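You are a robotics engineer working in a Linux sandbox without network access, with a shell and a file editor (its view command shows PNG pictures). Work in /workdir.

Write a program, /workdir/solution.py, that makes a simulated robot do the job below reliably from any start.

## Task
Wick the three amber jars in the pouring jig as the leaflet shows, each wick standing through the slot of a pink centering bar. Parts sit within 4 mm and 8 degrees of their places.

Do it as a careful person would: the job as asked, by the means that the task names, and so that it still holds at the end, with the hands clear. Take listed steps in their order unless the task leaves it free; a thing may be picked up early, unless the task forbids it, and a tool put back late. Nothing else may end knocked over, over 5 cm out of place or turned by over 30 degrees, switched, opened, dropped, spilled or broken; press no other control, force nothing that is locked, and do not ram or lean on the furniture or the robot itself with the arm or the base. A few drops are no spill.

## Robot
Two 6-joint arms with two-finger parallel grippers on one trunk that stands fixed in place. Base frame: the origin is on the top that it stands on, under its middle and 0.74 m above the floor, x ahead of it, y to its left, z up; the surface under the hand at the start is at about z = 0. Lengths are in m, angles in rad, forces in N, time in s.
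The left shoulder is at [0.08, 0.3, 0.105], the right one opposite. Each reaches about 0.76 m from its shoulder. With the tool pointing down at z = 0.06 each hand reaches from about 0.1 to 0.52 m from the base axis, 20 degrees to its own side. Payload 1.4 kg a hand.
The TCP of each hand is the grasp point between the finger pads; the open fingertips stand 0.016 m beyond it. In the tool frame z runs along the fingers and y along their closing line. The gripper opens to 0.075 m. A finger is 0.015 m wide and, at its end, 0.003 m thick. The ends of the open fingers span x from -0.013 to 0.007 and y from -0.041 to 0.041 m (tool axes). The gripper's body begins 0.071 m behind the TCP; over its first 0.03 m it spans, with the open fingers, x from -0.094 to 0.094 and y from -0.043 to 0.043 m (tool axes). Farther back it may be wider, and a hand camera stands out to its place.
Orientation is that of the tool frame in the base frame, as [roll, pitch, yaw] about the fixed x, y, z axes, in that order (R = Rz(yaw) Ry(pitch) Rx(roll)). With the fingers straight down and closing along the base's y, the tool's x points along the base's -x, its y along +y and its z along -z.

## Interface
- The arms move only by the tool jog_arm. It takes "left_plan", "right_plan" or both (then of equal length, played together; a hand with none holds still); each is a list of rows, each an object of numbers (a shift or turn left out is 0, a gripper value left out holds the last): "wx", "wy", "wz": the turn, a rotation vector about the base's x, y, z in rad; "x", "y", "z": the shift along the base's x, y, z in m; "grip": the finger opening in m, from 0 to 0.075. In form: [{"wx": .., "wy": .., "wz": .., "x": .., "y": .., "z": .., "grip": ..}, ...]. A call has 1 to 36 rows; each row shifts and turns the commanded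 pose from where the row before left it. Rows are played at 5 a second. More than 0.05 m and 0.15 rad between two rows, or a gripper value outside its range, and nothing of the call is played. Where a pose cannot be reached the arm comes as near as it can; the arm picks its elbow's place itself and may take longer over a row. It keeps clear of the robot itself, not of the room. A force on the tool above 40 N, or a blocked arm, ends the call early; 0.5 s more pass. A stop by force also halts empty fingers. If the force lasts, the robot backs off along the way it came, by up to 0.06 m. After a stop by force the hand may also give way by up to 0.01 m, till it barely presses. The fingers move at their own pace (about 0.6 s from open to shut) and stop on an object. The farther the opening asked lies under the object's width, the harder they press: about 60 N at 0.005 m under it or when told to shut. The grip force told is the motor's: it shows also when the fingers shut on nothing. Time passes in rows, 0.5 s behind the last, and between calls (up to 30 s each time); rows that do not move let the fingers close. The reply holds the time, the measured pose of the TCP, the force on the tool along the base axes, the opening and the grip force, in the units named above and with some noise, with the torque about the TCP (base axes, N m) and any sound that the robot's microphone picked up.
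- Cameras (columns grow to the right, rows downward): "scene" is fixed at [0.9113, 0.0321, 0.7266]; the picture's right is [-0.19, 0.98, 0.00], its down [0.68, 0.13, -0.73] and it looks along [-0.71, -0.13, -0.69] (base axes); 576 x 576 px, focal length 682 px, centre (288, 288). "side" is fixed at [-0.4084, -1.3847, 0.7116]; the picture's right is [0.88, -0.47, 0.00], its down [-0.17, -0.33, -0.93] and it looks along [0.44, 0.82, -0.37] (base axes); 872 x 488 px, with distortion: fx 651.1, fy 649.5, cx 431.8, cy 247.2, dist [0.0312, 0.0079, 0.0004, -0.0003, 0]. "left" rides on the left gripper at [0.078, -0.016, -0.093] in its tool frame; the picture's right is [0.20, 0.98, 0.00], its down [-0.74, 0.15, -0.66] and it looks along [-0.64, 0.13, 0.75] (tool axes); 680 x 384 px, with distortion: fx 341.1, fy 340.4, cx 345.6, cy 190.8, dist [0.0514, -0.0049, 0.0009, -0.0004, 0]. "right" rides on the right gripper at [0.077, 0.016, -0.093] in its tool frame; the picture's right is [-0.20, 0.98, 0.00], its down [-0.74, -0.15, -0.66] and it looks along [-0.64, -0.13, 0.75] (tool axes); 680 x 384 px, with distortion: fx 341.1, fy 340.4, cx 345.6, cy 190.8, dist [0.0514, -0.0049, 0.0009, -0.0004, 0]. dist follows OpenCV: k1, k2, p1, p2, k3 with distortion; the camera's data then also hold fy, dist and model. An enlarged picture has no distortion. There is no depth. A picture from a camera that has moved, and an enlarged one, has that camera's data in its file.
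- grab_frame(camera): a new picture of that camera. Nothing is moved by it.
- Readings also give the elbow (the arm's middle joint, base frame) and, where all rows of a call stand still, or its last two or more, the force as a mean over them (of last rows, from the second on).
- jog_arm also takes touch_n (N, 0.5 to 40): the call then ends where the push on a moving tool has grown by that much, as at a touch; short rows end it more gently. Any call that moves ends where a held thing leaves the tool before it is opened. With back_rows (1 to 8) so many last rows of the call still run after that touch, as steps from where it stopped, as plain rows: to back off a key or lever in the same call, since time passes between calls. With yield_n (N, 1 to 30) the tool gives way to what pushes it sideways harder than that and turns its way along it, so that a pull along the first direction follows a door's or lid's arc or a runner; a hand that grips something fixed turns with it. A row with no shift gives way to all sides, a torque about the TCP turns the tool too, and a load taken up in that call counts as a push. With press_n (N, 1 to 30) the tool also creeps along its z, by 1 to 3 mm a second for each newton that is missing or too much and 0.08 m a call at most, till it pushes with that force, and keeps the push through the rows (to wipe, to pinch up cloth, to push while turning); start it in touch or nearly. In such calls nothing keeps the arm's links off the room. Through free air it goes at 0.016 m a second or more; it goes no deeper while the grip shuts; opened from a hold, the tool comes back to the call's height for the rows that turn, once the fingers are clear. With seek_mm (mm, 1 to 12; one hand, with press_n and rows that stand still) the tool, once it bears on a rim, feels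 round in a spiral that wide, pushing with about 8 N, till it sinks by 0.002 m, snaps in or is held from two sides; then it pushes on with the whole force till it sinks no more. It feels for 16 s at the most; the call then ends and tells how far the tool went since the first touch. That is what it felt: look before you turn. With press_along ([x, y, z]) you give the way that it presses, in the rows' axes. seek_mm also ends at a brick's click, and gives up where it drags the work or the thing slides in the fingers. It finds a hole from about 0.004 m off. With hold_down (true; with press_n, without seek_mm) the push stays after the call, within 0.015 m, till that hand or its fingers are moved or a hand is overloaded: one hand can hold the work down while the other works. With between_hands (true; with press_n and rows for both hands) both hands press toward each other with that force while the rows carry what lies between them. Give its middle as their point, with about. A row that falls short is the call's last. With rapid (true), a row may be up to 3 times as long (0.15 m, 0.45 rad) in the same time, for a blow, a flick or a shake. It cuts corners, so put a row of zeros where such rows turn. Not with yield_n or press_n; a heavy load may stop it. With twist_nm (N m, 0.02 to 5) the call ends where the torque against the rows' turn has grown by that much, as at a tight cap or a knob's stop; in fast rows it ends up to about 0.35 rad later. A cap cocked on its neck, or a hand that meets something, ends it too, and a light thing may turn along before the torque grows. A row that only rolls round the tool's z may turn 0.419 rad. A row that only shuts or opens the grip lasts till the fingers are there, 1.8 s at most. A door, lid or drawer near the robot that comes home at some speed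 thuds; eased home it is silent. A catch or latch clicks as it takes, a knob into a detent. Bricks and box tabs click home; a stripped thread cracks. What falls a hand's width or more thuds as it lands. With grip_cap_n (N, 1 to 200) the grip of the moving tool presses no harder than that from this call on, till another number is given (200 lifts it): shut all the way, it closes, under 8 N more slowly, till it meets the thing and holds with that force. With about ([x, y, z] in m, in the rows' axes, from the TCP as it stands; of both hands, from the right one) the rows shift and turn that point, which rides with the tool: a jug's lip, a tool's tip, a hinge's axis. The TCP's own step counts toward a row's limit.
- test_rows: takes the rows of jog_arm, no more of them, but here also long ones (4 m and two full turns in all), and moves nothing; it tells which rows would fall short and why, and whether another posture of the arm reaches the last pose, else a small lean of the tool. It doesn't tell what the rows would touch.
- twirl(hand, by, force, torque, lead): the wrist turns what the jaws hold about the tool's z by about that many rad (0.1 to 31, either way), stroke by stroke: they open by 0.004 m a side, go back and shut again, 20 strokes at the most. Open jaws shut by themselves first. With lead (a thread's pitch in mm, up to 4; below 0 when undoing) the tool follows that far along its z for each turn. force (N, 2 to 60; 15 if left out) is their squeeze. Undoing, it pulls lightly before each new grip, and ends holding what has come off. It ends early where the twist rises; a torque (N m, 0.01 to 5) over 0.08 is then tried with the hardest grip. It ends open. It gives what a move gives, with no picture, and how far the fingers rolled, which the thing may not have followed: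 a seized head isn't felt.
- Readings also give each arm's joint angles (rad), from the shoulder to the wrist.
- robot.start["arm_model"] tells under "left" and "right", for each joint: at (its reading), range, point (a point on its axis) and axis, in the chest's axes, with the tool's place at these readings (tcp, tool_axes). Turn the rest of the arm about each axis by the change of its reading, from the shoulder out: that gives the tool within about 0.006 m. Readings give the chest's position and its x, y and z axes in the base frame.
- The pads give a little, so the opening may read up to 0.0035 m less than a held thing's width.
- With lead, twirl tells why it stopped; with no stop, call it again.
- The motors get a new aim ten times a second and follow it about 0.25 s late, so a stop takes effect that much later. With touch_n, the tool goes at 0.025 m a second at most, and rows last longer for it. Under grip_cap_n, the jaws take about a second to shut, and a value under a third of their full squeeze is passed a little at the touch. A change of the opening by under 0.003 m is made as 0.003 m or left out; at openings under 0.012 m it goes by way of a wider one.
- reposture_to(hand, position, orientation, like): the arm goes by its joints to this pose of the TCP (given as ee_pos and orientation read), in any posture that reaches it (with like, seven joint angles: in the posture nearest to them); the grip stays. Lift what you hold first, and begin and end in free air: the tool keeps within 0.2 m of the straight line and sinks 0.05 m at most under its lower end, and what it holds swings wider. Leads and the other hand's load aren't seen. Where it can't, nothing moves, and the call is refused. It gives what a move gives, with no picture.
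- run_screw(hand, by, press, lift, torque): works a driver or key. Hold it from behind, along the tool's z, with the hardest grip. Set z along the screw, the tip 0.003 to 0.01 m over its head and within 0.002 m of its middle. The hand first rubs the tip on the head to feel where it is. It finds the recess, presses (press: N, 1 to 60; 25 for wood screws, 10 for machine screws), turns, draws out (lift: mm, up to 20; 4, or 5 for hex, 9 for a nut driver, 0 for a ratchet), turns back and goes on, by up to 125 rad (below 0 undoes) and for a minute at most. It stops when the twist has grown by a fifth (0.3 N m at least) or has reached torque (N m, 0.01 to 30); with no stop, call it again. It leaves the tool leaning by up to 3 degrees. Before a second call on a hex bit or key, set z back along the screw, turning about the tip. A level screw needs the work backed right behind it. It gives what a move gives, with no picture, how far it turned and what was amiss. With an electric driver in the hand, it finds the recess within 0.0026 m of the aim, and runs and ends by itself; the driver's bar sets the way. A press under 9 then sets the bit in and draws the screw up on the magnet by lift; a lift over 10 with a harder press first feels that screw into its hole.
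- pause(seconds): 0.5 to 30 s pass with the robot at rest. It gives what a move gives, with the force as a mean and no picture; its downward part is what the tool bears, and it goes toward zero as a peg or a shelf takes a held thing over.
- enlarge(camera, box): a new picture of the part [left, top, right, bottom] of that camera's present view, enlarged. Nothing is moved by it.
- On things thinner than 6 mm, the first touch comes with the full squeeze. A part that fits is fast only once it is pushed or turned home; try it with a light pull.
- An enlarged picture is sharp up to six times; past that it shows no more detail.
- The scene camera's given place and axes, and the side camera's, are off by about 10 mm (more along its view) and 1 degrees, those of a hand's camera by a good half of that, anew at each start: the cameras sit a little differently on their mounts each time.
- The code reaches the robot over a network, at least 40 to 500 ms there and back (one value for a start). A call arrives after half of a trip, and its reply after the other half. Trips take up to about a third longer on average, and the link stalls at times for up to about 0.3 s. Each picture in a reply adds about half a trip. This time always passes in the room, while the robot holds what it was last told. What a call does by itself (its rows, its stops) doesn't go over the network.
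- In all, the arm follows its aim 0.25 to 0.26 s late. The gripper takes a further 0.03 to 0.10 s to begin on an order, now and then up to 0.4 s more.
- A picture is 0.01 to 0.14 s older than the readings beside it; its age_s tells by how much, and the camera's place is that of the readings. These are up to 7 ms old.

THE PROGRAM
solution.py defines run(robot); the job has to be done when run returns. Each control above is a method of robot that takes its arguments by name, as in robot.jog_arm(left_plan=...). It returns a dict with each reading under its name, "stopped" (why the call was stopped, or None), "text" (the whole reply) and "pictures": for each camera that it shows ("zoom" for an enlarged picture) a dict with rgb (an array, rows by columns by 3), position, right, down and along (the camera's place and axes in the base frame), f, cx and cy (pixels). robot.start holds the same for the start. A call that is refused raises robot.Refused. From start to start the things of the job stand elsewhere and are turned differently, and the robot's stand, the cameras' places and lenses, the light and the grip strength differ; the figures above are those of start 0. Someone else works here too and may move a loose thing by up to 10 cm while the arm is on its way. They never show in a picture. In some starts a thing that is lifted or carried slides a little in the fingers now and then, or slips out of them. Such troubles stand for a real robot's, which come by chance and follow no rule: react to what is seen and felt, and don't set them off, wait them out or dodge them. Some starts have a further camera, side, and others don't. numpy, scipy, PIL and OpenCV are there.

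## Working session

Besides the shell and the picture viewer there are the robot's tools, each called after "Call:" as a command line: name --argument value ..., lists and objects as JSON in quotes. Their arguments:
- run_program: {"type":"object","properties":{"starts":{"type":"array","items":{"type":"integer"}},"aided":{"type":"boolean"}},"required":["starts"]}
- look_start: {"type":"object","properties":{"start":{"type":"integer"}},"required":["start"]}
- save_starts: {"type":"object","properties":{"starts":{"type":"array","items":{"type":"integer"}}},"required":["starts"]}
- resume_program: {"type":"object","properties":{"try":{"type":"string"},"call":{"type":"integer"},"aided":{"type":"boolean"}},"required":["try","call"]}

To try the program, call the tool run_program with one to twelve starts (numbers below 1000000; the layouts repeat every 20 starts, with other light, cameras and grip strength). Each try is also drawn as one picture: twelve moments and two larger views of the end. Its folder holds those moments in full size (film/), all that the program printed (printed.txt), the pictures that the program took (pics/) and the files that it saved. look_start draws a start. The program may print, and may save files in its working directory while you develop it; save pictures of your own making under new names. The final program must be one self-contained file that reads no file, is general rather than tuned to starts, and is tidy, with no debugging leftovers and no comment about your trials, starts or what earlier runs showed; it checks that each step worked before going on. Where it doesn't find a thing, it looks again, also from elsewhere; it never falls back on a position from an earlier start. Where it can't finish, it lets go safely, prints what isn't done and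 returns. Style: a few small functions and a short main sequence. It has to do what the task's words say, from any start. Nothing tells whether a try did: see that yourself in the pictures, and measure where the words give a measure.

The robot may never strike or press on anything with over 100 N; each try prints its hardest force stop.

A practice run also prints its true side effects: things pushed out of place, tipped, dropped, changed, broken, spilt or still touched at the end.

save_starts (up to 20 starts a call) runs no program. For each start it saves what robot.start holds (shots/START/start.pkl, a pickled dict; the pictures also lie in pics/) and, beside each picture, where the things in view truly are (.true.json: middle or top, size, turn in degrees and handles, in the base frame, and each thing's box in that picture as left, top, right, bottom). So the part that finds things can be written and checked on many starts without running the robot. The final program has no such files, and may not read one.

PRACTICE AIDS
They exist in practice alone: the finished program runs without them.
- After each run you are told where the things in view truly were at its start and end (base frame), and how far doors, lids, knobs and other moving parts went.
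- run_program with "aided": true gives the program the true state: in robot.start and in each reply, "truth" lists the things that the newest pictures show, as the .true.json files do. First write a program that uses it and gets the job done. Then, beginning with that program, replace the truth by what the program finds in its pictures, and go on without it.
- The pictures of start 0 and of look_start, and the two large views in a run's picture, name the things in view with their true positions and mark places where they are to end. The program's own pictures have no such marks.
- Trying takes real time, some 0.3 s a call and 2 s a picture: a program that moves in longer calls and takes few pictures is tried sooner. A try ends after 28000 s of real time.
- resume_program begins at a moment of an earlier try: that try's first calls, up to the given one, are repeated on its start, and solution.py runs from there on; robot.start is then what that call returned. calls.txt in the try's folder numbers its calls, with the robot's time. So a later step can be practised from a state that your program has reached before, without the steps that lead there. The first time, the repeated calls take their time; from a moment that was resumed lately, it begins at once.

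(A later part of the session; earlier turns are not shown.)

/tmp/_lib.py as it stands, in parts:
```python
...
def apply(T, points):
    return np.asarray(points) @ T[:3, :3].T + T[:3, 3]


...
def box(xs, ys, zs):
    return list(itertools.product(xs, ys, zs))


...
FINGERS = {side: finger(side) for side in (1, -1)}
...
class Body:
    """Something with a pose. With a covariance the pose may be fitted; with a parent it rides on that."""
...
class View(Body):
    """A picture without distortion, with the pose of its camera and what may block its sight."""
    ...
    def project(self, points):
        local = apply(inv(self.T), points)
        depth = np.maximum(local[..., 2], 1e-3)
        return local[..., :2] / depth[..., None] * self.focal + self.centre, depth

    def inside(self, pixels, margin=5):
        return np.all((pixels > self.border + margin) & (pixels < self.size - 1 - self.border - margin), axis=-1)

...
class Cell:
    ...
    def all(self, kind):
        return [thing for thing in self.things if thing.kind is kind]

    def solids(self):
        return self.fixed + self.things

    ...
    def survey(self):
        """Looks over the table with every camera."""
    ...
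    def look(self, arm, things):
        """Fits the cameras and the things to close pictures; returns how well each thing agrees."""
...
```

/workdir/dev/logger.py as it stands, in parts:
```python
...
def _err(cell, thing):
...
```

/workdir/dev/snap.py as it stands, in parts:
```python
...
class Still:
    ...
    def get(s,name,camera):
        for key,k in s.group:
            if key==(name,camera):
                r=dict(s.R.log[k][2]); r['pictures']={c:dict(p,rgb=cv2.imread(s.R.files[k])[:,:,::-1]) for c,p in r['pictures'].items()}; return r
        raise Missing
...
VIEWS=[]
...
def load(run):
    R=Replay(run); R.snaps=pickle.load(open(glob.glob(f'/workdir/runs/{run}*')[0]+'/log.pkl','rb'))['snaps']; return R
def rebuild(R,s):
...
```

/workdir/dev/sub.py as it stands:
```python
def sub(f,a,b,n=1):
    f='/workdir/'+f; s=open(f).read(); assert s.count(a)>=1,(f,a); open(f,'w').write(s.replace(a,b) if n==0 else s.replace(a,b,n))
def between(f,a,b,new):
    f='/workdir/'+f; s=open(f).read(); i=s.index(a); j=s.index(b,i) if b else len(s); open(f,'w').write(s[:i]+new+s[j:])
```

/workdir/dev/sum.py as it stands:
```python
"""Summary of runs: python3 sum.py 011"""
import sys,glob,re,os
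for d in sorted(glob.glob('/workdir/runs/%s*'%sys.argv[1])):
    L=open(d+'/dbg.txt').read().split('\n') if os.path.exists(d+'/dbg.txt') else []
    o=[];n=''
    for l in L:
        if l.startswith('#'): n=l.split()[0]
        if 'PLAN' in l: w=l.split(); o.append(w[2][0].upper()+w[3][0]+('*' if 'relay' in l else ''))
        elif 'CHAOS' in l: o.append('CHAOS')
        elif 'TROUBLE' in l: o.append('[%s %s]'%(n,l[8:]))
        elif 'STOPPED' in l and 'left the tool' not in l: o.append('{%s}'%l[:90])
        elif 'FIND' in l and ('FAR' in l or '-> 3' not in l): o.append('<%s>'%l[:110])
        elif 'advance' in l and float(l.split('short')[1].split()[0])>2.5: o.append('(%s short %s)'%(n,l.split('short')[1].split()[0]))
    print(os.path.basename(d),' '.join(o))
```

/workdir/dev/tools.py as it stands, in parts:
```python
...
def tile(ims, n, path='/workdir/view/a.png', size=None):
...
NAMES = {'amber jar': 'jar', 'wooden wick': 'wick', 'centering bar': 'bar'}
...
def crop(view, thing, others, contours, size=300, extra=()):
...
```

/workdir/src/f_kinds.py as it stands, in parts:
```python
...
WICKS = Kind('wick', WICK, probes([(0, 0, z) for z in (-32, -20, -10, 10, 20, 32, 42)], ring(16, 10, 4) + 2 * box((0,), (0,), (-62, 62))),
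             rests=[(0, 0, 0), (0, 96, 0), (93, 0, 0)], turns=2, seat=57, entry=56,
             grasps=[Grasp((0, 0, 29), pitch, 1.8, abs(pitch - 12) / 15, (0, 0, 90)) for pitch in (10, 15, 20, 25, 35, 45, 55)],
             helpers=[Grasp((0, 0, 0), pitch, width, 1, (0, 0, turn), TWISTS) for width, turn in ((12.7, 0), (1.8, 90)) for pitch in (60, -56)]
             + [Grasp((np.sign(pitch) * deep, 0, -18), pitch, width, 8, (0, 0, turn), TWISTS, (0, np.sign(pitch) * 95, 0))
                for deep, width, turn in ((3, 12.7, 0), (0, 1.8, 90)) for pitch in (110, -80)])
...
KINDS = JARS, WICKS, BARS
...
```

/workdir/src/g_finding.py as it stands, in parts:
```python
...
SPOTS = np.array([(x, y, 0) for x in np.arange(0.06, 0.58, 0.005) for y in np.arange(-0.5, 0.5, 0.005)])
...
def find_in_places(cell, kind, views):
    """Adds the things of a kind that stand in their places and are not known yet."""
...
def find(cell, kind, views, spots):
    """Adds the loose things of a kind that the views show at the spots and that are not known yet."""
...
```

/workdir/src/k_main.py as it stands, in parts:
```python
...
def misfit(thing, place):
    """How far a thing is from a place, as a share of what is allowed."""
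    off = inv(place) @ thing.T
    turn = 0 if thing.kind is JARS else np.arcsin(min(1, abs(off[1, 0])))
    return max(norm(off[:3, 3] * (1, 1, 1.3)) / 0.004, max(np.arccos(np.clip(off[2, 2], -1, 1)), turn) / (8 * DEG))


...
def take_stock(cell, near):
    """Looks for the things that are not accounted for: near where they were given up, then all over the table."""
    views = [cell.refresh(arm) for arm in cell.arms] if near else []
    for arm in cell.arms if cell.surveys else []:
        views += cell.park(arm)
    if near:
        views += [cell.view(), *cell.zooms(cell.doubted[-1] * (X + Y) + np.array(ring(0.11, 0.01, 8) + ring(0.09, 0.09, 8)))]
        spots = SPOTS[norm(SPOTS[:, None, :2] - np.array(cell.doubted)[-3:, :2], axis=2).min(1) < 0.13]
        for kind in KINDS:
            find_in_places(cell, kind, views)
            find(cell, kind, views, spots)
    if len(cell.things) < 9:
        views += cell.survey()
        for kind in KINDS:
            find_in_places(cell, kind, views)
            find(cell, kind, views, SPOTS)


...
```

Call:
run_program --starts '[41,43,44,48,50,57]' --aided true

```text
start 41: the program ran to its end; ended at 991 s after 599 calls; force stops 0; side effects: none; picture: runs/016_start41/film.png
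truly, at the start (base frame, m): amber jar middle [0.313, 0.177, 0.042], turned 3.0 degrees; wooden wick middle [0.395, -0.035, 0.058], turned -82.0 degrees; centering bar middle [0.19, -0.126, 0.011], turned -145.0 degrees; amber jar middle [0.449, 0.036, 0.042], turned -156.0 degrees; wooden wick middle [0.395, -0.095, 0.058], turned -100.0 degrees; centering bar middle [0.193, -0.331, 0.012], turned -43.0 degrees; amber jar middle [0.471, -0.124, 0.042], turned -139.0 degrees; wooden wick middle [0.395, -0.155, 0.058], turned -87.0 degrees; centering bar middle [0.44, -0.224, 0.02], turned -2.0 degrees; yellow tea towel middle [0.363, -0.492, 0.008], its own corners [[0.211, -0.447, 0.001], [0.213, -0.578, 0.001], [0.258, -0.537, 0.006], [0.424, -0.384, 0.001]], 35% lying open; wicking board middle [0.355, -0.07, 0.01], turned -90.0 degrees; pouring jig middle [0.28, -0.07, 0.023], turned -90.0 degrees; leaflet middle [0.63, -0.086, 0.133], turned -92.0 degrees
truly, at the end (base frame, m): amber jar middle [0.28, 0.018, 0.048], turned -90.0 degrees; wooden wick middle [0.281, -0.158, 0.069], turned -90.0 degrees; centering bar middle [0.19, -0.126, 0.011], turned -144.0 degrees; amber jar middle [0.28, -0.07, 0.048], turned -152.0 degrees; wooden wick middle [0.354, -0.145, 0.029], turned -127.0 degrees; centering bar middle [0.193, -0.331, 0.012], turned -43.0 degrees; amber jar middle [0.281, -0.158, 0.048], turned -136.0 degrees; wooden wick middle [0.28, -0.071, 0.069], turned -90.0 degrees; centering bar middle [0.44, -0.224, 0.02], turned -2.0 degrees; yellow tea towel middle [0.363, -0.492, 0.008], its own corners [[0.211, -0.447, 0.001], [0.213, -0.578, 0.001], [0.258, -0.537, 0.006], [0.424, -0.384, 0.001]], 35% lying open; wicking board middle [0.355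, -0.07, 0.01], turned -90.0 degrees; leaflet middle [0.63, -0.086, 0.133], turned -92.0 degrees; pouring jig middle [0.28, -0.07, 0.023], turned -90.0 degrees
Trouble: a jar slipped out of the fingers
Trouble: a wick slipped out of the fingers
Trouble: a wick is not where it was
Trouble: a wick is not to be seen
Trouble: a wick is not where it was
Trouble: a wick is not to be seen
Trouble: a wick is not to be seen
Trouble: a wick is not to be seen
All jars are in place.
Not done: 1 of the 3 wicks not in place.
Not done: 3 of the 3 bars not in place.
cpu 177 s, calls 599, pictures 267

start 43: the program ran to its end; ended at 926 s after 761 calls; force stops 0; side effects: none; picture: runs/016_start43/film.png
truly, at the start (base frame, m): amber jar middle [0.135, 0.008, 0.03], turned 134.0 degrees; wooden wick middle [0.345, 0.015, 0.058], turned -82.0 degrees; centering bar middle [0.266, -0.24, 0.02], turned -179.0 degrees; amber jar middle [0.332, 0.092, 0.042], turned 72.0 degrees; wooden wick middle [0.345, -0.045, 0.058], turned -100.0 degrees; centering bar middle [0.147, -0.169, 0.008], turned 83.0 degrees; amber jar middle [0.428, -0.056, 0.042], turned -100.0 degrees; wooden wick middle [0.345, -0.105, 0.058], turned -87.0 degrees; centering bar middle [0.409, -0.23, 0.02], turned -99.0 degrees; yellow tea towel middle [0.313, -0.442, 0.008], its own corners [[0.161, -0.397, 0.001], [0.163, -0.528, 0.001], [0.208, -0.487, 0.006], [0.374, -0.334, 0.001]], 35% lying open; wicking board middle [0.305, -0.02, 0.01], turned -90.0 degrees; leaflet middle [0.58, -0.034, 0.133], turned -91.0 degrees; pouring jig middle [0.23, -0.02, 0.023], turned -90.0 degrees
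truly, at the end (base frame, m): amber jar middle [0.23, -0.021, 0.048], turned -158.0 degrees; wooden wick middle [0.231, 0.069, 0.069], turned -91.0 degrees; centering bar middle [0.23, -0.021, 0.081], turned -90.0 degrees; amber jar middle [0.23, 0.069, 0.048], turned 80.0 degrees; wooden wick middle [0.23, -0.02, 0.069], turned -90.0 degrees; centering bar middle [0.23, 0.069, 0.081], turned 90.0 degrees; amber jar middle [0.231, -0.109, 0.048], turned -87.0 degrees; wooden wick middle [0.231, -0.108, 0.069], turned -90.0 degrees; centering bar middle [0.231, -0.109, 0.081], turned -90.0 degrees; yellow tea towel middle [0.313, -0.442, 0.008], its own corners [[0.161, -0.397, 0.001], [0.163, -0.528, 0.001], [0.208, -0.487, 0.006], [0.374, -0.334, 0.001]], 35% lying open; wicking board middle [0.305, -0.02, 0.01], turned -90.0 degrees; leaflet middle [0.58, -0.034, 0.133], turned -91.0 degrees; pouring jig middle [0.23, -0.02, 0.023], turned -90.0 degrees
Trouble: a jar slipped out of the fingers
Trouble: a wick slipped out of the fingers
Trouble: a wick has been moved
Trouble: the fingers did not get a bar
Trouble: a bar slipped out of the fingers
All jars are in place.
All wicks are in place.
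All bars are in place.
cpu 133 s, calls 761, pictures 283

start 44: the program ran to its end; ended at 771 s after 632 calls; force stops 0; side effects: none; picture: runs/016_start44/film.png
truly, at the start (base frame, m): amber jar middle [0.338, 0.248, 0.042], turned 26.0 degrees; wooden wick middle [0.395, 0.065, 0.058], turned -82.0 degrees; centering bar middle [0.314, -0.213, 0.02], turned -158.0 degrees; amber jar middle [0.452, 0.184, 0.042], turned -140.0 degrees; wooden wick middle [0.395, 0.005, 0.058], turned -100.0 degrees; centering bar middle [0.201, -0.173, 0.015], turned -65.0 degrees; amber jar middle [0.483, 0.101, 0.042], turned -95.0 degrees; wooden wick middle [0.395, -0.055, 0.058], turned -87.0 degrees; centering bar middle [0.472, -0.227, 0.018], turned 68.0 degrees; yellow tea towel middle [0.363, -0.392, 0.008], its own corners [[0.211, -0.347, 0.001], [0.213, -0.478, 0.001], [0.258, -0.437, 0.006], [0.424, -0.284, 0.001]], 35% lying open; wicking board middle [0.355, 0.03, 0.01], turned -90.0 degrees; pouring jig middle [0.28, 0.03, 0.023], turned -90.0 degrees; leaflet middle [0.634, 0.02, 0.133], turned -89.0 degrees
truly, at the end (base frame, m): amber jar middle [0.281, 0.029, 0.048], turned -20.0 degrees; wooden wick middle [0.281, 0.119, 0.069], turned -95.0 degrees; centering bar middle [0.281, 0.119, 0.081], turned -91.0 degrees; amber jar middle [0.281, 0.119, 0.048], turned -153.0 degrees; wooden wick middle [0.281, 0.03, 0.069], turned -90.0 degrees; centering bar middle [0.28, -0.059, 0.081], turned -90.0 degrees; amber jar middle [0.28, -0.059, 0.048], turned -129.0 degrees; wooden wick middle [0.279, -0.058, 0.069], turned -90.0 degrees; centering bar middle [0.28, 0.029, 0.081], turned 89.0 degrees; yellow tea towel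 middle [0.363, -0.392, 0.008], its own corners [[0.211, -0.347, 0.001], [0.213, -0.478, 0.001], [0.258, -0.437, 0.006], [0.424, -0.284, 0.001]], 35% lying open; wicking board middle [0.355, 0.03, 0.01], turned -90.0 degrees; leaflet middle [0.634, 0.02, 0.133], turned -89.0 degrees; pouring jig middle [0.28, 0.03, 0.023], turned -90.0 degrees
Trouble: a jar is not where it was
Trouble: a wick slipped out of the fingers
All jars are in place.
All wicks are in place.
All bars are in place.
cpu 104 s, calls 632, pictures 230

start 48: the program ran to its end; ended at 967 s after 782 calls; force stops 0; side effects: none; picture: runs/016_start48/film.png
truly, at the start (base frame, m): amber jar middle [0.295, 0.144, 0.039], turned 82.0 degrees; wooden wick middle [0.345, -0.085, 0.058], turned -82.0 degrees; centering bar middle [0.29, -0.367, 0.02], turned -50.0 degrees; amber jar middle [0.384, 0.023, 0.042], turned -34.0 degrees; wooden wick middle [0.345, -0.145, 0.058], turned -100.0 degrees; centering bar middle [0.137, -0.312, 0.012], turned 85.0 degrees; amber jar middle [0.417, -0.215, 0.042], turned -26.0 degrees; wooden wick middle [0.345, -0.205, 0.058], turned -87.0 degrees; centering bar middle [0.373, -0.359, 0.02], turned 52.0 degrees; wicking board middle [0.305, -0.12, 0.01], turned -90.0 degrees; pouring jig middle [0.23, -0.12, 0.023], turned -90.0 degrees; leaflet middle [0.584, -0.081, 0.133], turned -90.0 degrees; yellow tea towel middle [0.313, -0.542, 0.008], its own corners [[0.161, -0.497, 0.001], [0.163, -0.628, 0.001], [0.208, -0.587, 0.006], [0.374, -0.434, 0.001]], 35% lying open; orange t-shirt middle [0.081, 0.578, 0.032], its own corners (two of the hem, then the upper outer ends) [[0.085, 0.499, 0.001], [0.077, 0.571, 0.001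], [0.179, 0.627, 0.001], [0.004, 0.523, 0.001]], the middle of its top edge [0.103, 0.662, 0.005], 20% lying open
truly, at the end (base frame, m): amber jar middle [0.23, -0.032, 0.048], turned 46.0 degrees; wooden wick middle [0.23, -0.032, 0.069], turned -91.0 degrees; centering bar middle [0.231, -0.209, 0.081], turned 90.0 degrees; amber jar middle [0.231, -0.209, 0.048], turned -65.0 degrees; wooden wick middle [0.23, -0.12, 0.069], turned -90.0 degrees; centering bar middle [0.137, -0.312, 0.012], turned 85.0 degrees; amber jar middle [0.231, -0.121, 0.048], turned 4.0 degrees; wooden wick middle [0.23, -0.209, 0.069], turned -90.0 degrees; centering bar middle [0.231, -0.121, 0.081], turned 90.0 degrees; yellow tea towel middle [0.313, -0.542, 0.008], its own corners [[0.161, -0.497, 0.001], [0.163, -0.628, 0.001], [0.208, -0.587, 0.006], [0.374, -0.434, 0.001]], 35% lying open; leaflet middle [0.584, -0.081, 0.133], turned -90.0 degrees; wicking board middle [0.305, -0.12, 0.01], turned -90.0 degrees; pouring jig middle [0.23, -0.12, 0.023], turned -90.0 degrees
Trouble: a wick slipped out of the fingers
Trouble: a bar slipped out of the fingers
Trouble: a bar has been moved
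Trouble: no bar can be taken where it lies
Trouble: no bar can be taken where it lies
Trouble: no bar can be taken where it lies
Trouble: no bar can be taken where it lies
Trouble: no bar can be taken where it lies
Trouble: no bar can be taken where it lies
All jars are in place.
All wicks are in place.
Not done: 1 of the 3 bars not in place.
cpu 182 s, calls 782, pictures 265

start 50: the program ran to its end; ended at 430 s after 260 calls; force stops 0; side effects: none; picture: runs/016_start50/film.png
truly, at the start (base frame, m): amber jar middle [0.307, 0.211, 0.042], turned 89.0 degrees; wooden wick middle [0.395, 0.065, 0.058], turned -82.0 degrees; centering bar middle [0.324, -0.249, 0.008], turned 166.0 degrees; amber jar middle [0.385, 0.23, 0.042], turned -90.0 degrees; wooden wick middle [0.395, 0.005, 0.058], turned -100.0 degrees; centering bar middle [0.2, -0.179, 0.015], turned -162.0 degrees; amber jar middle [0.475, 0.197, 0.042], turned 164.0 degrees; wooden wick middle [0.395, -0.055, 0.058], turned -87.0 degrees; centering bar middle [0.409, -0.209, 0.02], turned 115.0 degrees; yellow tea towel middle [0.363, -0.392, 0.008], its own corners [[0.211, -0.347, 0.001], [0.213, -0.478, 0.001], [0.258, -0.437, 0.006], [0.424, -0.284, 0.001]], 35% lying open; wicking board middle [0.355, 0.03, 0.01], turned -90.0 degrees; pouring jig middle [0.28, 0.03, 0.023], turned -90.0 degrees; leaflet middle [0.626, 0.027, 0.133], turned -91.0 degrees
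truly, at the end (base frame, m): amber jar middle [0.28, 0.118, 0.048], turned 40.0 degrees; wooden wick middle [0.395, 0.065, 0.058], turned -82.0 degrees; centering bar middle [0.324, -0.249, 0.008], turned 166.0 degrees; amber jar middle [0.28, -0.058, 0.048], turned -144.0 degrees; wooden wick middle [0.343, -0.049, 0.031], turned -130.0 degrees; centering bar middle [0.2, -0.179, 0.015], turned -162.0 degrees; amber jar middle [0.281, 0.03, 0.048], turned 128.0 degrees; wooden wick middle [0.395, -0.055, 0.058], turned -87.0 degrees; centering bar middle [0.409, -0.209, 0.02], turned 115.0 degrees; yellow tea towel middle [0.363, -0.392, 0.008], its own corners [[0.211, -0.347, 0.001], [0.213, -0.478, 0.001], [0.258, -0.437, 0.006], [0.424, -0.284, 0.001]], 35% lying open; wicking board middle [0.355, 0.03, 0.01], turned -90.0 degrees; leaflet middle [0.626, 0.027, 0.133], turned -91.0 degrees; pouring jig middle [0.28, 0.03, 0.023], turned -90.0 degrees
Trouble: a jar slipped out of the fingers
Trouble: a wick slipped out of the fingers
Trouble: no wick can be taken where it lies
Trouble: no wick can be taken where it lies
Trouble: no wick can be taken where it lies
Trouble: no wick can be taken where it lies
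Trouble: no wick can be taken where it lies
All jars are in place.
Not done: 3 of the 3 wicks not in place.
Not done: 3 of the 3 bars not in place.
cpu 85 s, calls 260, pictures 109

start 57: the program ran to its end; ended at 2448 s after 2460 calls; force stops 0; side effects: none; picture: runs/016_start57/film.png
truly, at the start (base frame, m): amber jar middle [0.326, 0.328, 0.03], turned -133.0 degrees; wooden wick middle [0.395, 0.065, 0.058], turned -82.0 degrees; centering bar middle [0.196, -0.218, 0.015], turned 167.0 degrees; amber jar middle [0.424, 0.2, 0.042], turned -13.0 degrees; wooden wick middle [0.395, 0.005, 0.058], turned -100.0 degrees; centering bar middle [0.19, -0.155, 0.011], turned 164.0 degrees; amber jar middle [0.476, 0.02, 0.042], turned 62.0 degrees; wooden wick middle [0.395, -0.055, 0.058], turned -87.0 degrees; centering bar middle [0.372, -0.217, 0.02], turned 42.0 degrees; yellow tea towel middle [0.363, -0.392, 0.008], its own corners [[0.211, -0.347, 0.001], [0.213, -0.478, 0.001], [0.258, -0.437, 0.006], [0.424, -0.284, 0.001]], 35% lying open; wicking board middle [0.355, 0.03, 0.01], turned -90.0 degrees; pouring jig middle [0.28, 0.03, 0.023], turned -90.0 degrees; leaflet middle [0.625, 0.03, 0.133], turned -90.0 degrees
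truly, at the end (base frame, m): amber jar middle [0.281, 0.03, 0.048], turned 173.0 degrees; wooden wick middle [0.28, 0.118, 0.069], turned -90.0 degrees; centering bar middle [0.386, -0.07, 0.02], turned -132.0 degrees; amber jar middle [0.281, 0.118, 0.048], turned -47.0 degrees; wooden wick middle [0.281, 0.029, 0.069], turned -90.0 degrees; centering bar middle [0.189, -0.155, 0.011], turned 164.0 degrees; amber jar middle [0.282, -0.059, 0.048], turned 84.0 degrees; wooden wick middle [0.282, -0.058, 0.069], turned 91.0 degrees; centering bar middle [0.372, -0.217, 0.02], turned 42.0 degrees; yellow tea towel middle [0.363, -0.392, 0.008], its own corners [[0.211, -0.347, 0.001], [0.213, -0.478, 0.001], [0.258, -0.437, 0.006], [0.424, -0.284, 0.001]], 35% lying open; wicking board middle [0.355, 0.03, 0.01], turned -90.0 degrees; leaflet middle [0.625, 0.03, 0.133], turned -90.0 degrees; pouring jig middle [0.28, 0.03, 0.023], turned -90.0 degrees
Trouble: a jar slipped out of the fingers
Trouble: a wick slipped out of the fingers
Trouble: a bar slipped out of the fingers
All jars are in place.
Not done: 1 of the 3 wicks not in place.
Not done: 3 of the 3 bars not in place.
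cpu 340 s, calls 2460, pictures 853
```

```bash
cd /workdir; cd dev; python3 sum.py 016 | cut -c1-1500
```

```text
016_start41 Lj CHAOS [#50 a jar slipped out of the fingers] Rj Rj Lj (#195 short 13.3) Rj* Lj* Lj Rw Rw CHAOS [#412 a wick slipped out of the fingers] Rw Rw* [#486 a wick is not where it was] <#498 FIND wick 2 -> 2> <#520 FIND wick 2 -> 2> [#520 a wick is not to be seen] Lw* [#536 a wick is not where it was] <#560 FIND wick 2 -> 2> [#560 a wick is not to be seen] <#577 FIND wick 2 -> 2> [#577 a wick is not to be seen] <#599 FIND wick 2 -> 2> [#599 a wick is not to be seen]
016_start43 Rj CHAOS [#61 a jar slipped out of the fingers] Lj Rj Rj* Rj Rw CHAOS [#312 a wick slipped out of the fingers] Rw Lw [#382 a wick has been moved] Lw Rw Rb Rb Lb* (#641 short 5.7) [#646 the fingers did not get a bar] Lb CHAOS [#676 a bar slipped out of the fingers] Lb
016_start44 Lj [#31 a jar is not where it was] Lj Lj Lj Lw Rw CHAOS [#271 a wick slipped out of the fingers] Rw Lw Rb Rb Rb (#579 short 2.6)
016_start48 Rj Lj Rj Rw CHAOS [#179 a wick slipped out of the fingers] <#191 FIND wick 2 -> 2> Rw Rw Rw* Lw* Lw Rb CHAOS [#489 a bar slipped out of the fingers] Rb [#503 a bar has been moved] Rb Rb* Rb [#710 no bar can be taken where it lies] [#710 no bar can be taken where it lies] [#710 no bar can be taken where it lies] [#710 no bar can be taken where it lies] [#710 no bar can be taken where it lies] [#710 no bar can be taken where it lies]
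016_start50 Lj CHAOS [#46 a jar slipped out of the fingers] Lj Lj Lj Lw CHAOS [#225 a wick slipped out of the fingers] <#236 FIND wick 2 -> 2> <#260 FIND wick 2 -> 3 FAR(324 -61 19)> [#260 no wick can be taken where it lies] [#260 no wick can be taken where it lies] [#260 no wick can be taken where it lies] [#260 no wick can be taken where it lies] [#260 no wick can be taken where it lies]
016_start57 Lj Lj CHAOS [#92 a jar slipped out of the fingers] Lj Rj Lw Rw CHAOS [#293 a wick slipped out of the fingers] Lw Lw* Lw* Lw Rb CHAOS [#564 a bar slipped out of the fingers] Rb Rb* Rw Rb Rb* Rw Rb Rb* Rw Rb Rb* Rw Rw Rb Rb* Rw Rb Rb* Rw Rw Rb Rb* Rw Rb Rb* Rw Rb Rb* Rw Rw Rb Rb* Rw Rw
```

```bash
cd /workdir/runs/016_start57; grep -n "PLAN" dbg.txt | sed -n 9,16p; awk '/^#5[89][0-9]|^#6[0-4][0-9]/' dbg.txt | grep -v "grip\|settle" | cut -c1-260 | head -40; echo; grep "look.*wick" dbg.txt | awk -F'|' '{print $1}' | head -0; awk '/^#4[6-9][0-9]|^#5[0-4][0-9]/' dbg.txt | grep look | cut -c1-220
```

```text
152:#405 PLAN left wick [415. 222.  18.] -> [415. 222.  58.] relay g8 cost 5.0
169:#452 PLAN left wick [416. 223.  58.] -> [310. -66.  69.]  g4 cost 2.7
186:#544 PLAN right bar [ 226. -226.   12.] -> [310. -66.  81.]  g4 cost 2.1
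201:#588 PLAN right bar [ 213. -233.    8.] -> [310. -66.  81.]  g4 cost 2.2
223:#651 PLAN right bar [310. -67.  81.] -> [415. -78.  20.] relay g4 cost 2.3
242:#695 PLAN right wick [309. -66.  69.] -> [310. -66.  69.]  g2 cost 1.5
259:#753 PLAN right bar [417. -80.  20.] -> [310. -66.  81.]  g4 cost 2.3
281:#814 PLAN right bar [310. -67.  81.] -> [415. -78.  20.] relay g4 cost 2.3
#588 PLAN right bar [ 213. -233.    8.] -> [310. -66.  81.]  g4 cost 2.2
#592   fix False [0.0 0.0 -0.0|-0.0 -0.0 0.0]
#593   look hand [0.1 -0.1 -0.3|0.0 -0.0 -0.0] | bar 0.84 err(-0.5 -0.4 0.3 y0 t0/0 z8) d[0.1 -0.2 0.2|0.1 -0.0 0.0]
#598   look hand [-0.3 -0.1 -0.0|-0.0 -0.0 0.0] | bar 0.82 err(-0.8 -0.4 -0.1 y0 t0/0 z8) d[0.3 0.2 -0.3|0.2 0.1 0.0]
#601 #606   advance short -0.9 [2.0 1.0 0.9|0.1 0.3 0.1]
#610   fix True [0.1 -0.8 -0.2|0.2 0.0 0.1]
#610   look hand [0.5 0.1 0.2|-0.0 0.0 0.0] | bar 0.74 err(-0.3 0.0 0.3 y0 t1/0 z137) held[-2.2 0.1 0.4|0.2 0.1 -0.0] | jar 0.65 err(0.4 -0.2 0.3 t0/0 z48) d[0.0 -0.1 0.3|-0.2 0.1 -0.0] | wick 0.74 err(-0.0 -0.3 -0.0 y-8 t0/0 z69) d[0.5 -0.3 -0.2|0.1 0.1 -3.5]
#618   look hand [-0.2 0.4 -0.2|-0.1 -0.1 -0.0] | bar 0.75 err(0.3 0.1 0.2 y0 t0/0 z133) held[-2.2 0.0 0.4|0.2 -0.0 -0.1] | jar 0.65 err(0.4 -0.3 0.2 t0/0 z48) d[-0.1 0.0 -0.2|-0.1 -0.0 -0.0] | wick 0.71 err(-0.1 -0.4 -0.1 y-8 t0/0 z69) d[0.1 -0.1 -0.1|0.1 -0.
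#621 #627   advance short -2.3 [1.3 1.1 2.1|0.1 0.2 -0.1]
#627 #632   advance short -0.4 [0.0 -0.2 0.4|-0.1 -0.1 -0.0]
#632 #635   advance short -0.1 [-0.5 -0.1 0.3|-0.0 -0.1 -0.1]
#635 #638   advance short 0.5 [-0.9 -0.6 -1.1|0.2 -0.3 0.1]
#638 #640   advance short 0.0 [-1.6 -0.2 0.1|0.2 -0.1 0.3]
#640 #642   advance short 0.2 [0.3 0.2 0.2|0.1 0.3 -0.0]
#645   look hand [-0.9 0.4 0.0|-0.1 -0.1 -0.1] | bar 0.82 err(0.6 0.5 0.3 y0 t0/0 z81) d[-0.2 0.2 0.6|-0.2 -0.1 0.3]

#460   look hand [-0.1 0.1 -0.1|0.0 -0.0 -0.0] | wick 0.94 err(0.2 0.2 0.2 y0 t0/0 z58) d[0.1 -0.0 0.0|-0.1 -0.1 -0.8]
#472   look hand [0.5 0.6 0.5|-0.3 0.1 0.1] | wick 0.80 err(0.1 0.0 0.3 y-0 t1/1 z139) held[-1.6 0.0 -0.8|-0.1 -0.0 -0.2] | jar 0.68 err(0.4 -0.2 0.2 t0/0 z48) d[0.2 -0.0 -0.1|-0.1 -0.2 -0.0]
#480   look hand [-0.0 -0.6 -0.2|0.1 -0.1 0.0] | wick 0.79 err(-0.4 0.8 0.1 y0 t0/0 z135) held[-1.5 0.0 -1.2|-0.0 0.0 -0.3] | jar 0.68 err(0.4 -0.2 0.1 t0/0 z48) d[-0.0 0.0 -0.1|-0.2 -0.0 -0.0]
#503   look hand [0.2 0.1 0.6|-0.2 -0.0 0.0] | wick 0.55 err(0.2 0.2 0.2 y-4 t0/0 z69) d[-0.0 -0.1 -0.2|0.1 0.2 -4.3]
#549   look hand [0.3 -0.2 0.2|-0.1 -0.0 -0.0] | bar 0.86 err(0.1 -0.4 -0.1 y-0 t17/17 z15) d[1.0 0.2 2.4|-5.9 1.6 -0.8]
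```

```bash
cd /workdir/dev; OMP_NUM_THREADS=1 python3 - <<'E'
from snap import *
R=load('016_start57'); ims=[]
for n in (503,610):
    s=[s for s in R.snaps if s['n']==n and s['what']=='look']
    s=s[0] if s else [s for s in R.snaps if s['n']>n and s['what']=='look'][0]
    c,arm,things=rebuild(R,s); c.look(arm,things)
    w=[t for t in things if t.kind is WICKS][0]
    ims+=[crop(v,w,c.solids(),contours,520) for v in VIEWS]
tile(ims,3)
E
```

```text
#503   look hand [0.2 0.1 0.6|-0.2 -0.0 0.0] | wick 0.55 err(0.2 0.2 0.2 y-4 t0/0 z69) d[-0.0 -0.1 -0.2|0.1 0.2 -4.3]
#610   look hand [0.5 0.1 0.2|-0.0 0.0 0.0] | bar 0.74 err(-0.3 0.0 0.3 y0 t1/0 z137) held[-2.2 0.1 0.4|0.2 0.1 -0.0] | jar 0.65 err(0.4 -0.2 0.3 t0/0 z48) d[0.0 -0.1 0.3|-0.2 0.1 -0.0] | wick 0.74 err(-0.0 -0.3 -0.0 y-8 t0/0 z69) d[0.5 -0.3 -0.2|0.1 0.1 -3.5]
```

View /workdir/view/a.png

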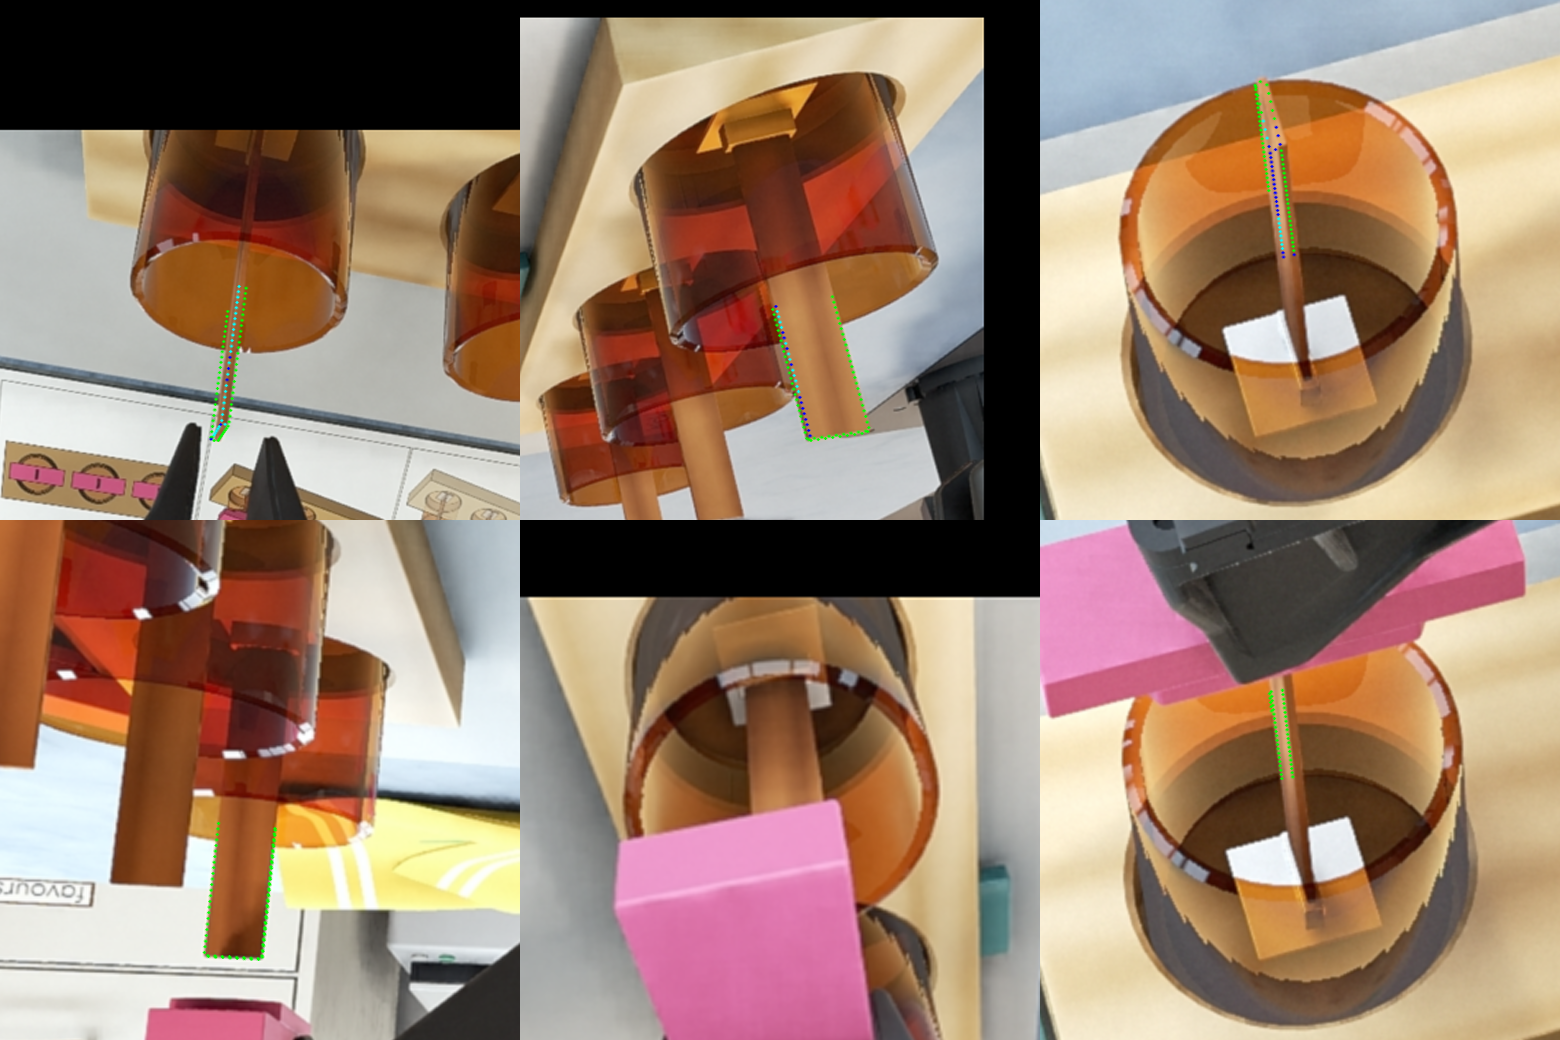

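```bash
cd /workdir/dev; cat > refind.py <<'E'
"""refind.py RUN [N..]: runs today's finder on the views of each search of a run."""
from snap import *
import snap, time
snap.ECHO=False
SH={k:v for k,v in globals().items() if isinstance(v,Shape)}|dict(FINGERS)
def views_of(R,s):
    out=[]; 
    for n,T,bl in s['views']:
        (name,p),=R.log[n][2]['pictures'].items()
        v=View(dict(p,rgb=cv2.imread(R.files[n])[:,:,::-1]),T,blockers=[Body(B,SH[k]) for k,B in bl]); v.n=n; out.append(v)
    return out
def state(R,s):
    c,_,_=rebuild(R,s); c.doubted=list(s['doubted']); vs=views_of(R,s); seen={}
    for v in sorted(vs,key=lambda v:v.n):
        for t in R.log[v.n][2].get('truth') or []: seen[t['name'],tuple(t['centre'])]=t
    c.robot.truth=list(seen.values())
    if not c.robot.truth: c.robot.truth=None
    return c,vs
def near(c,s,vs): return len(vs)<9 and bool(c.doubted)
def missing_truth(c):
    j=c._jig; W=np.array([[0,1,0,j[0]],[-1,0,0,j[1]],[0,0,1,0.012],[0,0,0,1.]])@inv(c.jig.T)
    return [(t,apply(inv(W),np.array(t['centre']))) for t in c.robot.truth or [] if t['name'] in NAMES and all(norm(apply(W,x.T[:3,3])-t['centre'])>0.012 or x.kind.name!=NAMES[t['name']] for x in c.things)]
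if __name__=='__main__':
  for run in sys.argv[1:]:
    run,*ns=run.split(':'); R=load(run)
    for s in R.snaps:
        if s['what']!='find' or ns and str(s['n']) not in ns: continue
        c,vs=state(R,s); known=list(c.things); t0=time.time()
        if len(known)==9: continue
        want=' '.join('%s(z%d t%d)'%(NAMES[t['name']],t['centre'][2]*1000,t['tilt']) for t,_ in missing_truth(c)) if known else ''
        spots=SPOTS[norm(SPOTS[:,None,:2]-np.array(c.doubted)[-3:,:2],axis=2).min(1)<0.13] if near(c,s,vs) else SPOTS
        find_all(c,vs,spots)
        new=[t for t in c.things if t not in known]; errs=[t.kind.name+' '+_err(c,t) for t in new]
        bad=lambda e:'FAR' in e or 'unseen' in e or max(abs(float(x)) for x in e.split('(')[1].split()[:3])>3
        print(run[2:],s['n'],'%dv %.0fs'%(len(vs),time.time()-t0),want,'->',len(c.things),*(errs if known else [e for e in errs if bad(e)]),'MISSING '*(len(c.things)<9),flush=True)
E
python3 - <<'E'
from sub import *
sub('src/k_main.py','''        for kind in KINDS:
            find_in_places(cell, kind, views)
            find(cell, kind, views, spots)
''','''        find_all(cell, views, spots)
''')
sub('src/k_main.py','''        views += cell.survey()
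        for kind in KINDS:
            find_in_places(cell, kind, views)
            find(cell, kind, views, SPOTS)
''','''        find_all(cell, views + cell.survey(), SPOTS)
''')
open('/workdir/src/g_finding.py','a').write('''def find_all(cell, views, spots):
    for kind in KINDS:
        find_in_places(cell, kind, views)
        find(cell, kind, views, spots)


''')
sub('src/k_main.py',"np.arcsin(min(1, abs(off[1, 0])))","np.arcsin(min(1, abs(off[1, 0]))) / (2.5 if thing.kind is WICKS else 1)")
sub('src/k_main.py','''as a share of what is allowed."""''','''as a share of what is allowed. A wick's turn is squared by its bar."""''')
E
OMP_NUM_THREADS=1 python3 - <<'E'
from refind import *
ims=[]
for run,n in (('016_start41',498),('016_start50',236),('016_start48',191),('016_start57',0)):
    R=load(run); ss=[s for s in R.snaps if s['what']=='find']; print(run,[(s['n'],len(s['views'])) for s in ss])
    s=[s for s in ss if s['n']==n][0] if n else [s for s in ss if s['n']>293][0]; c,vs=state(R,s)
    (t,p),*_=[m for m in missing_truth(c) if 'wick' in m[0]['name']]; print(t)
    row=[]
    for v in vs:
        px,d=v.project(p+np.array(box((-.045,.045),(-.045,.045),(-.01,.02))))
        if v.inside(px.mean(0)):
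            mid=px.mean(0); k=300/np.ptp(px,axis=0).max()
            im=cv2.warpAffine((v.rgb*255).astype(np.uint8)[:,:,::-1],np.array([[k,0,150-k*mid[0]],[0,k,150-k*mid[1]]]),(300,300)); cv2.putText(im,'%d %.1f'%(v.n,1/k),(5,20),0,0.6,(0,255,0),2); row.append(im)
    ims+=(row[-5:]+[np.zeros((300,300,3),np.uint8)]*5)[:5]
tile(ims,5)
E
```

```text
016_start41 [(28, 9), (60, 6), (424, 7), (498, 7), (520, 16), (526, 6), (560, 10), (577, 9), (599, 9)]
{'name': 'wooden wick', 'centre': [0.354, -0.145, 0.029], 'size': [0.022, 0.022, 0.092], 'yaw': -127.0, 'tilt': 82, 'foot_top_z': [0.012, 0.046]}
016_start50 [(28, 9), (56, 6), (236, 7), (260, 16)]
{'name': 'wooden wick', 'centre': [0.343, -0.049, 0.031], 'size': [0.022, 0.022, 0.092], 'yaw': -130.0, 'tilt': 80, 'foot_top_z': [0.012, 0.049]}
016_start48 [(29, 9), (191, 7), (213, 16), (500, 6), (515, 6)]
{'name': 'wooden wick', 'centre': [0.413, -0.095, 0.02], 'size': [0.022, 0.022, 0.092], 'yaw': -92.0, 'tilt': 93, 'foot_top_z': [0.007, 0.034]}
016_start57 [(28, 9), (102, 6), (304, 7), (575, 6)]
{'name': 'wooden wick', 'centre': [0.365, 0.033, 0.018], 'size': [0.022, 0.022, 0.092], 'yaw': 94.0, 'tilt': 96, 'foot_top_z': [0.002, 0.034]}
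```

View /workdir/view/a.png

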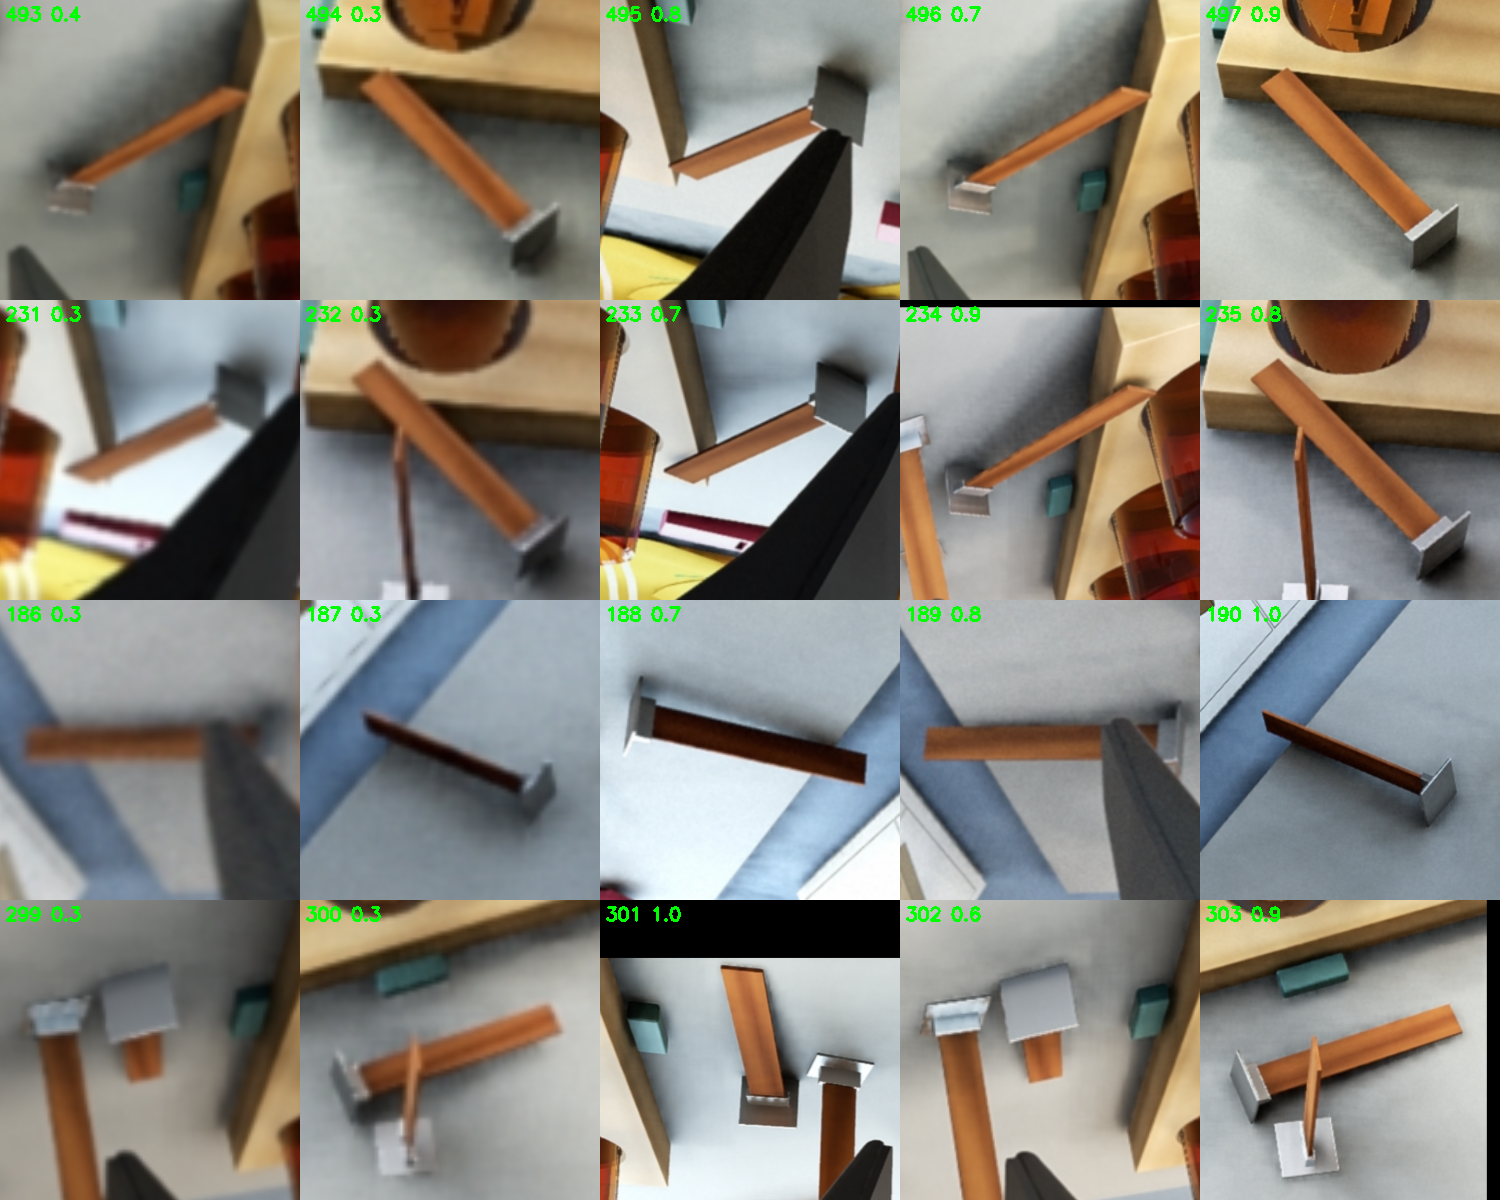

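```bash
cd /workdir/dev; export OMP_NUM_THREADS=1; (python3 refind.py 016_start41 016_start43 016_start44 > /tmp/a0.txt & python3 refind.py 016_start48 016_start50 016_start57 > /tmp/b0.txt; wait; cat /tmp/a0.txt /tmp/b0.txt) 2>&1 | cut -c1-200
```

```text
Traceback (most recent call last):
  File "/workdir/dev/refind.py", line 33, in <module>
    new=[t for t in c.things if t not in known]; errs=[t.kind.name+' '+_err(c,t) for t in new]
                                                                       ^^^^
NameError: name '_err' is not defined
Traceback (most recent call last):
  File "/workdir/dev/refind.py", line 33, in <module>
    new=[t for t in c.things if t not in known]; errs=[t.kind.name+' '+_err(c,t) for t in new]
                                                                       ^^^^
NameError: name '_err' is not defined
```

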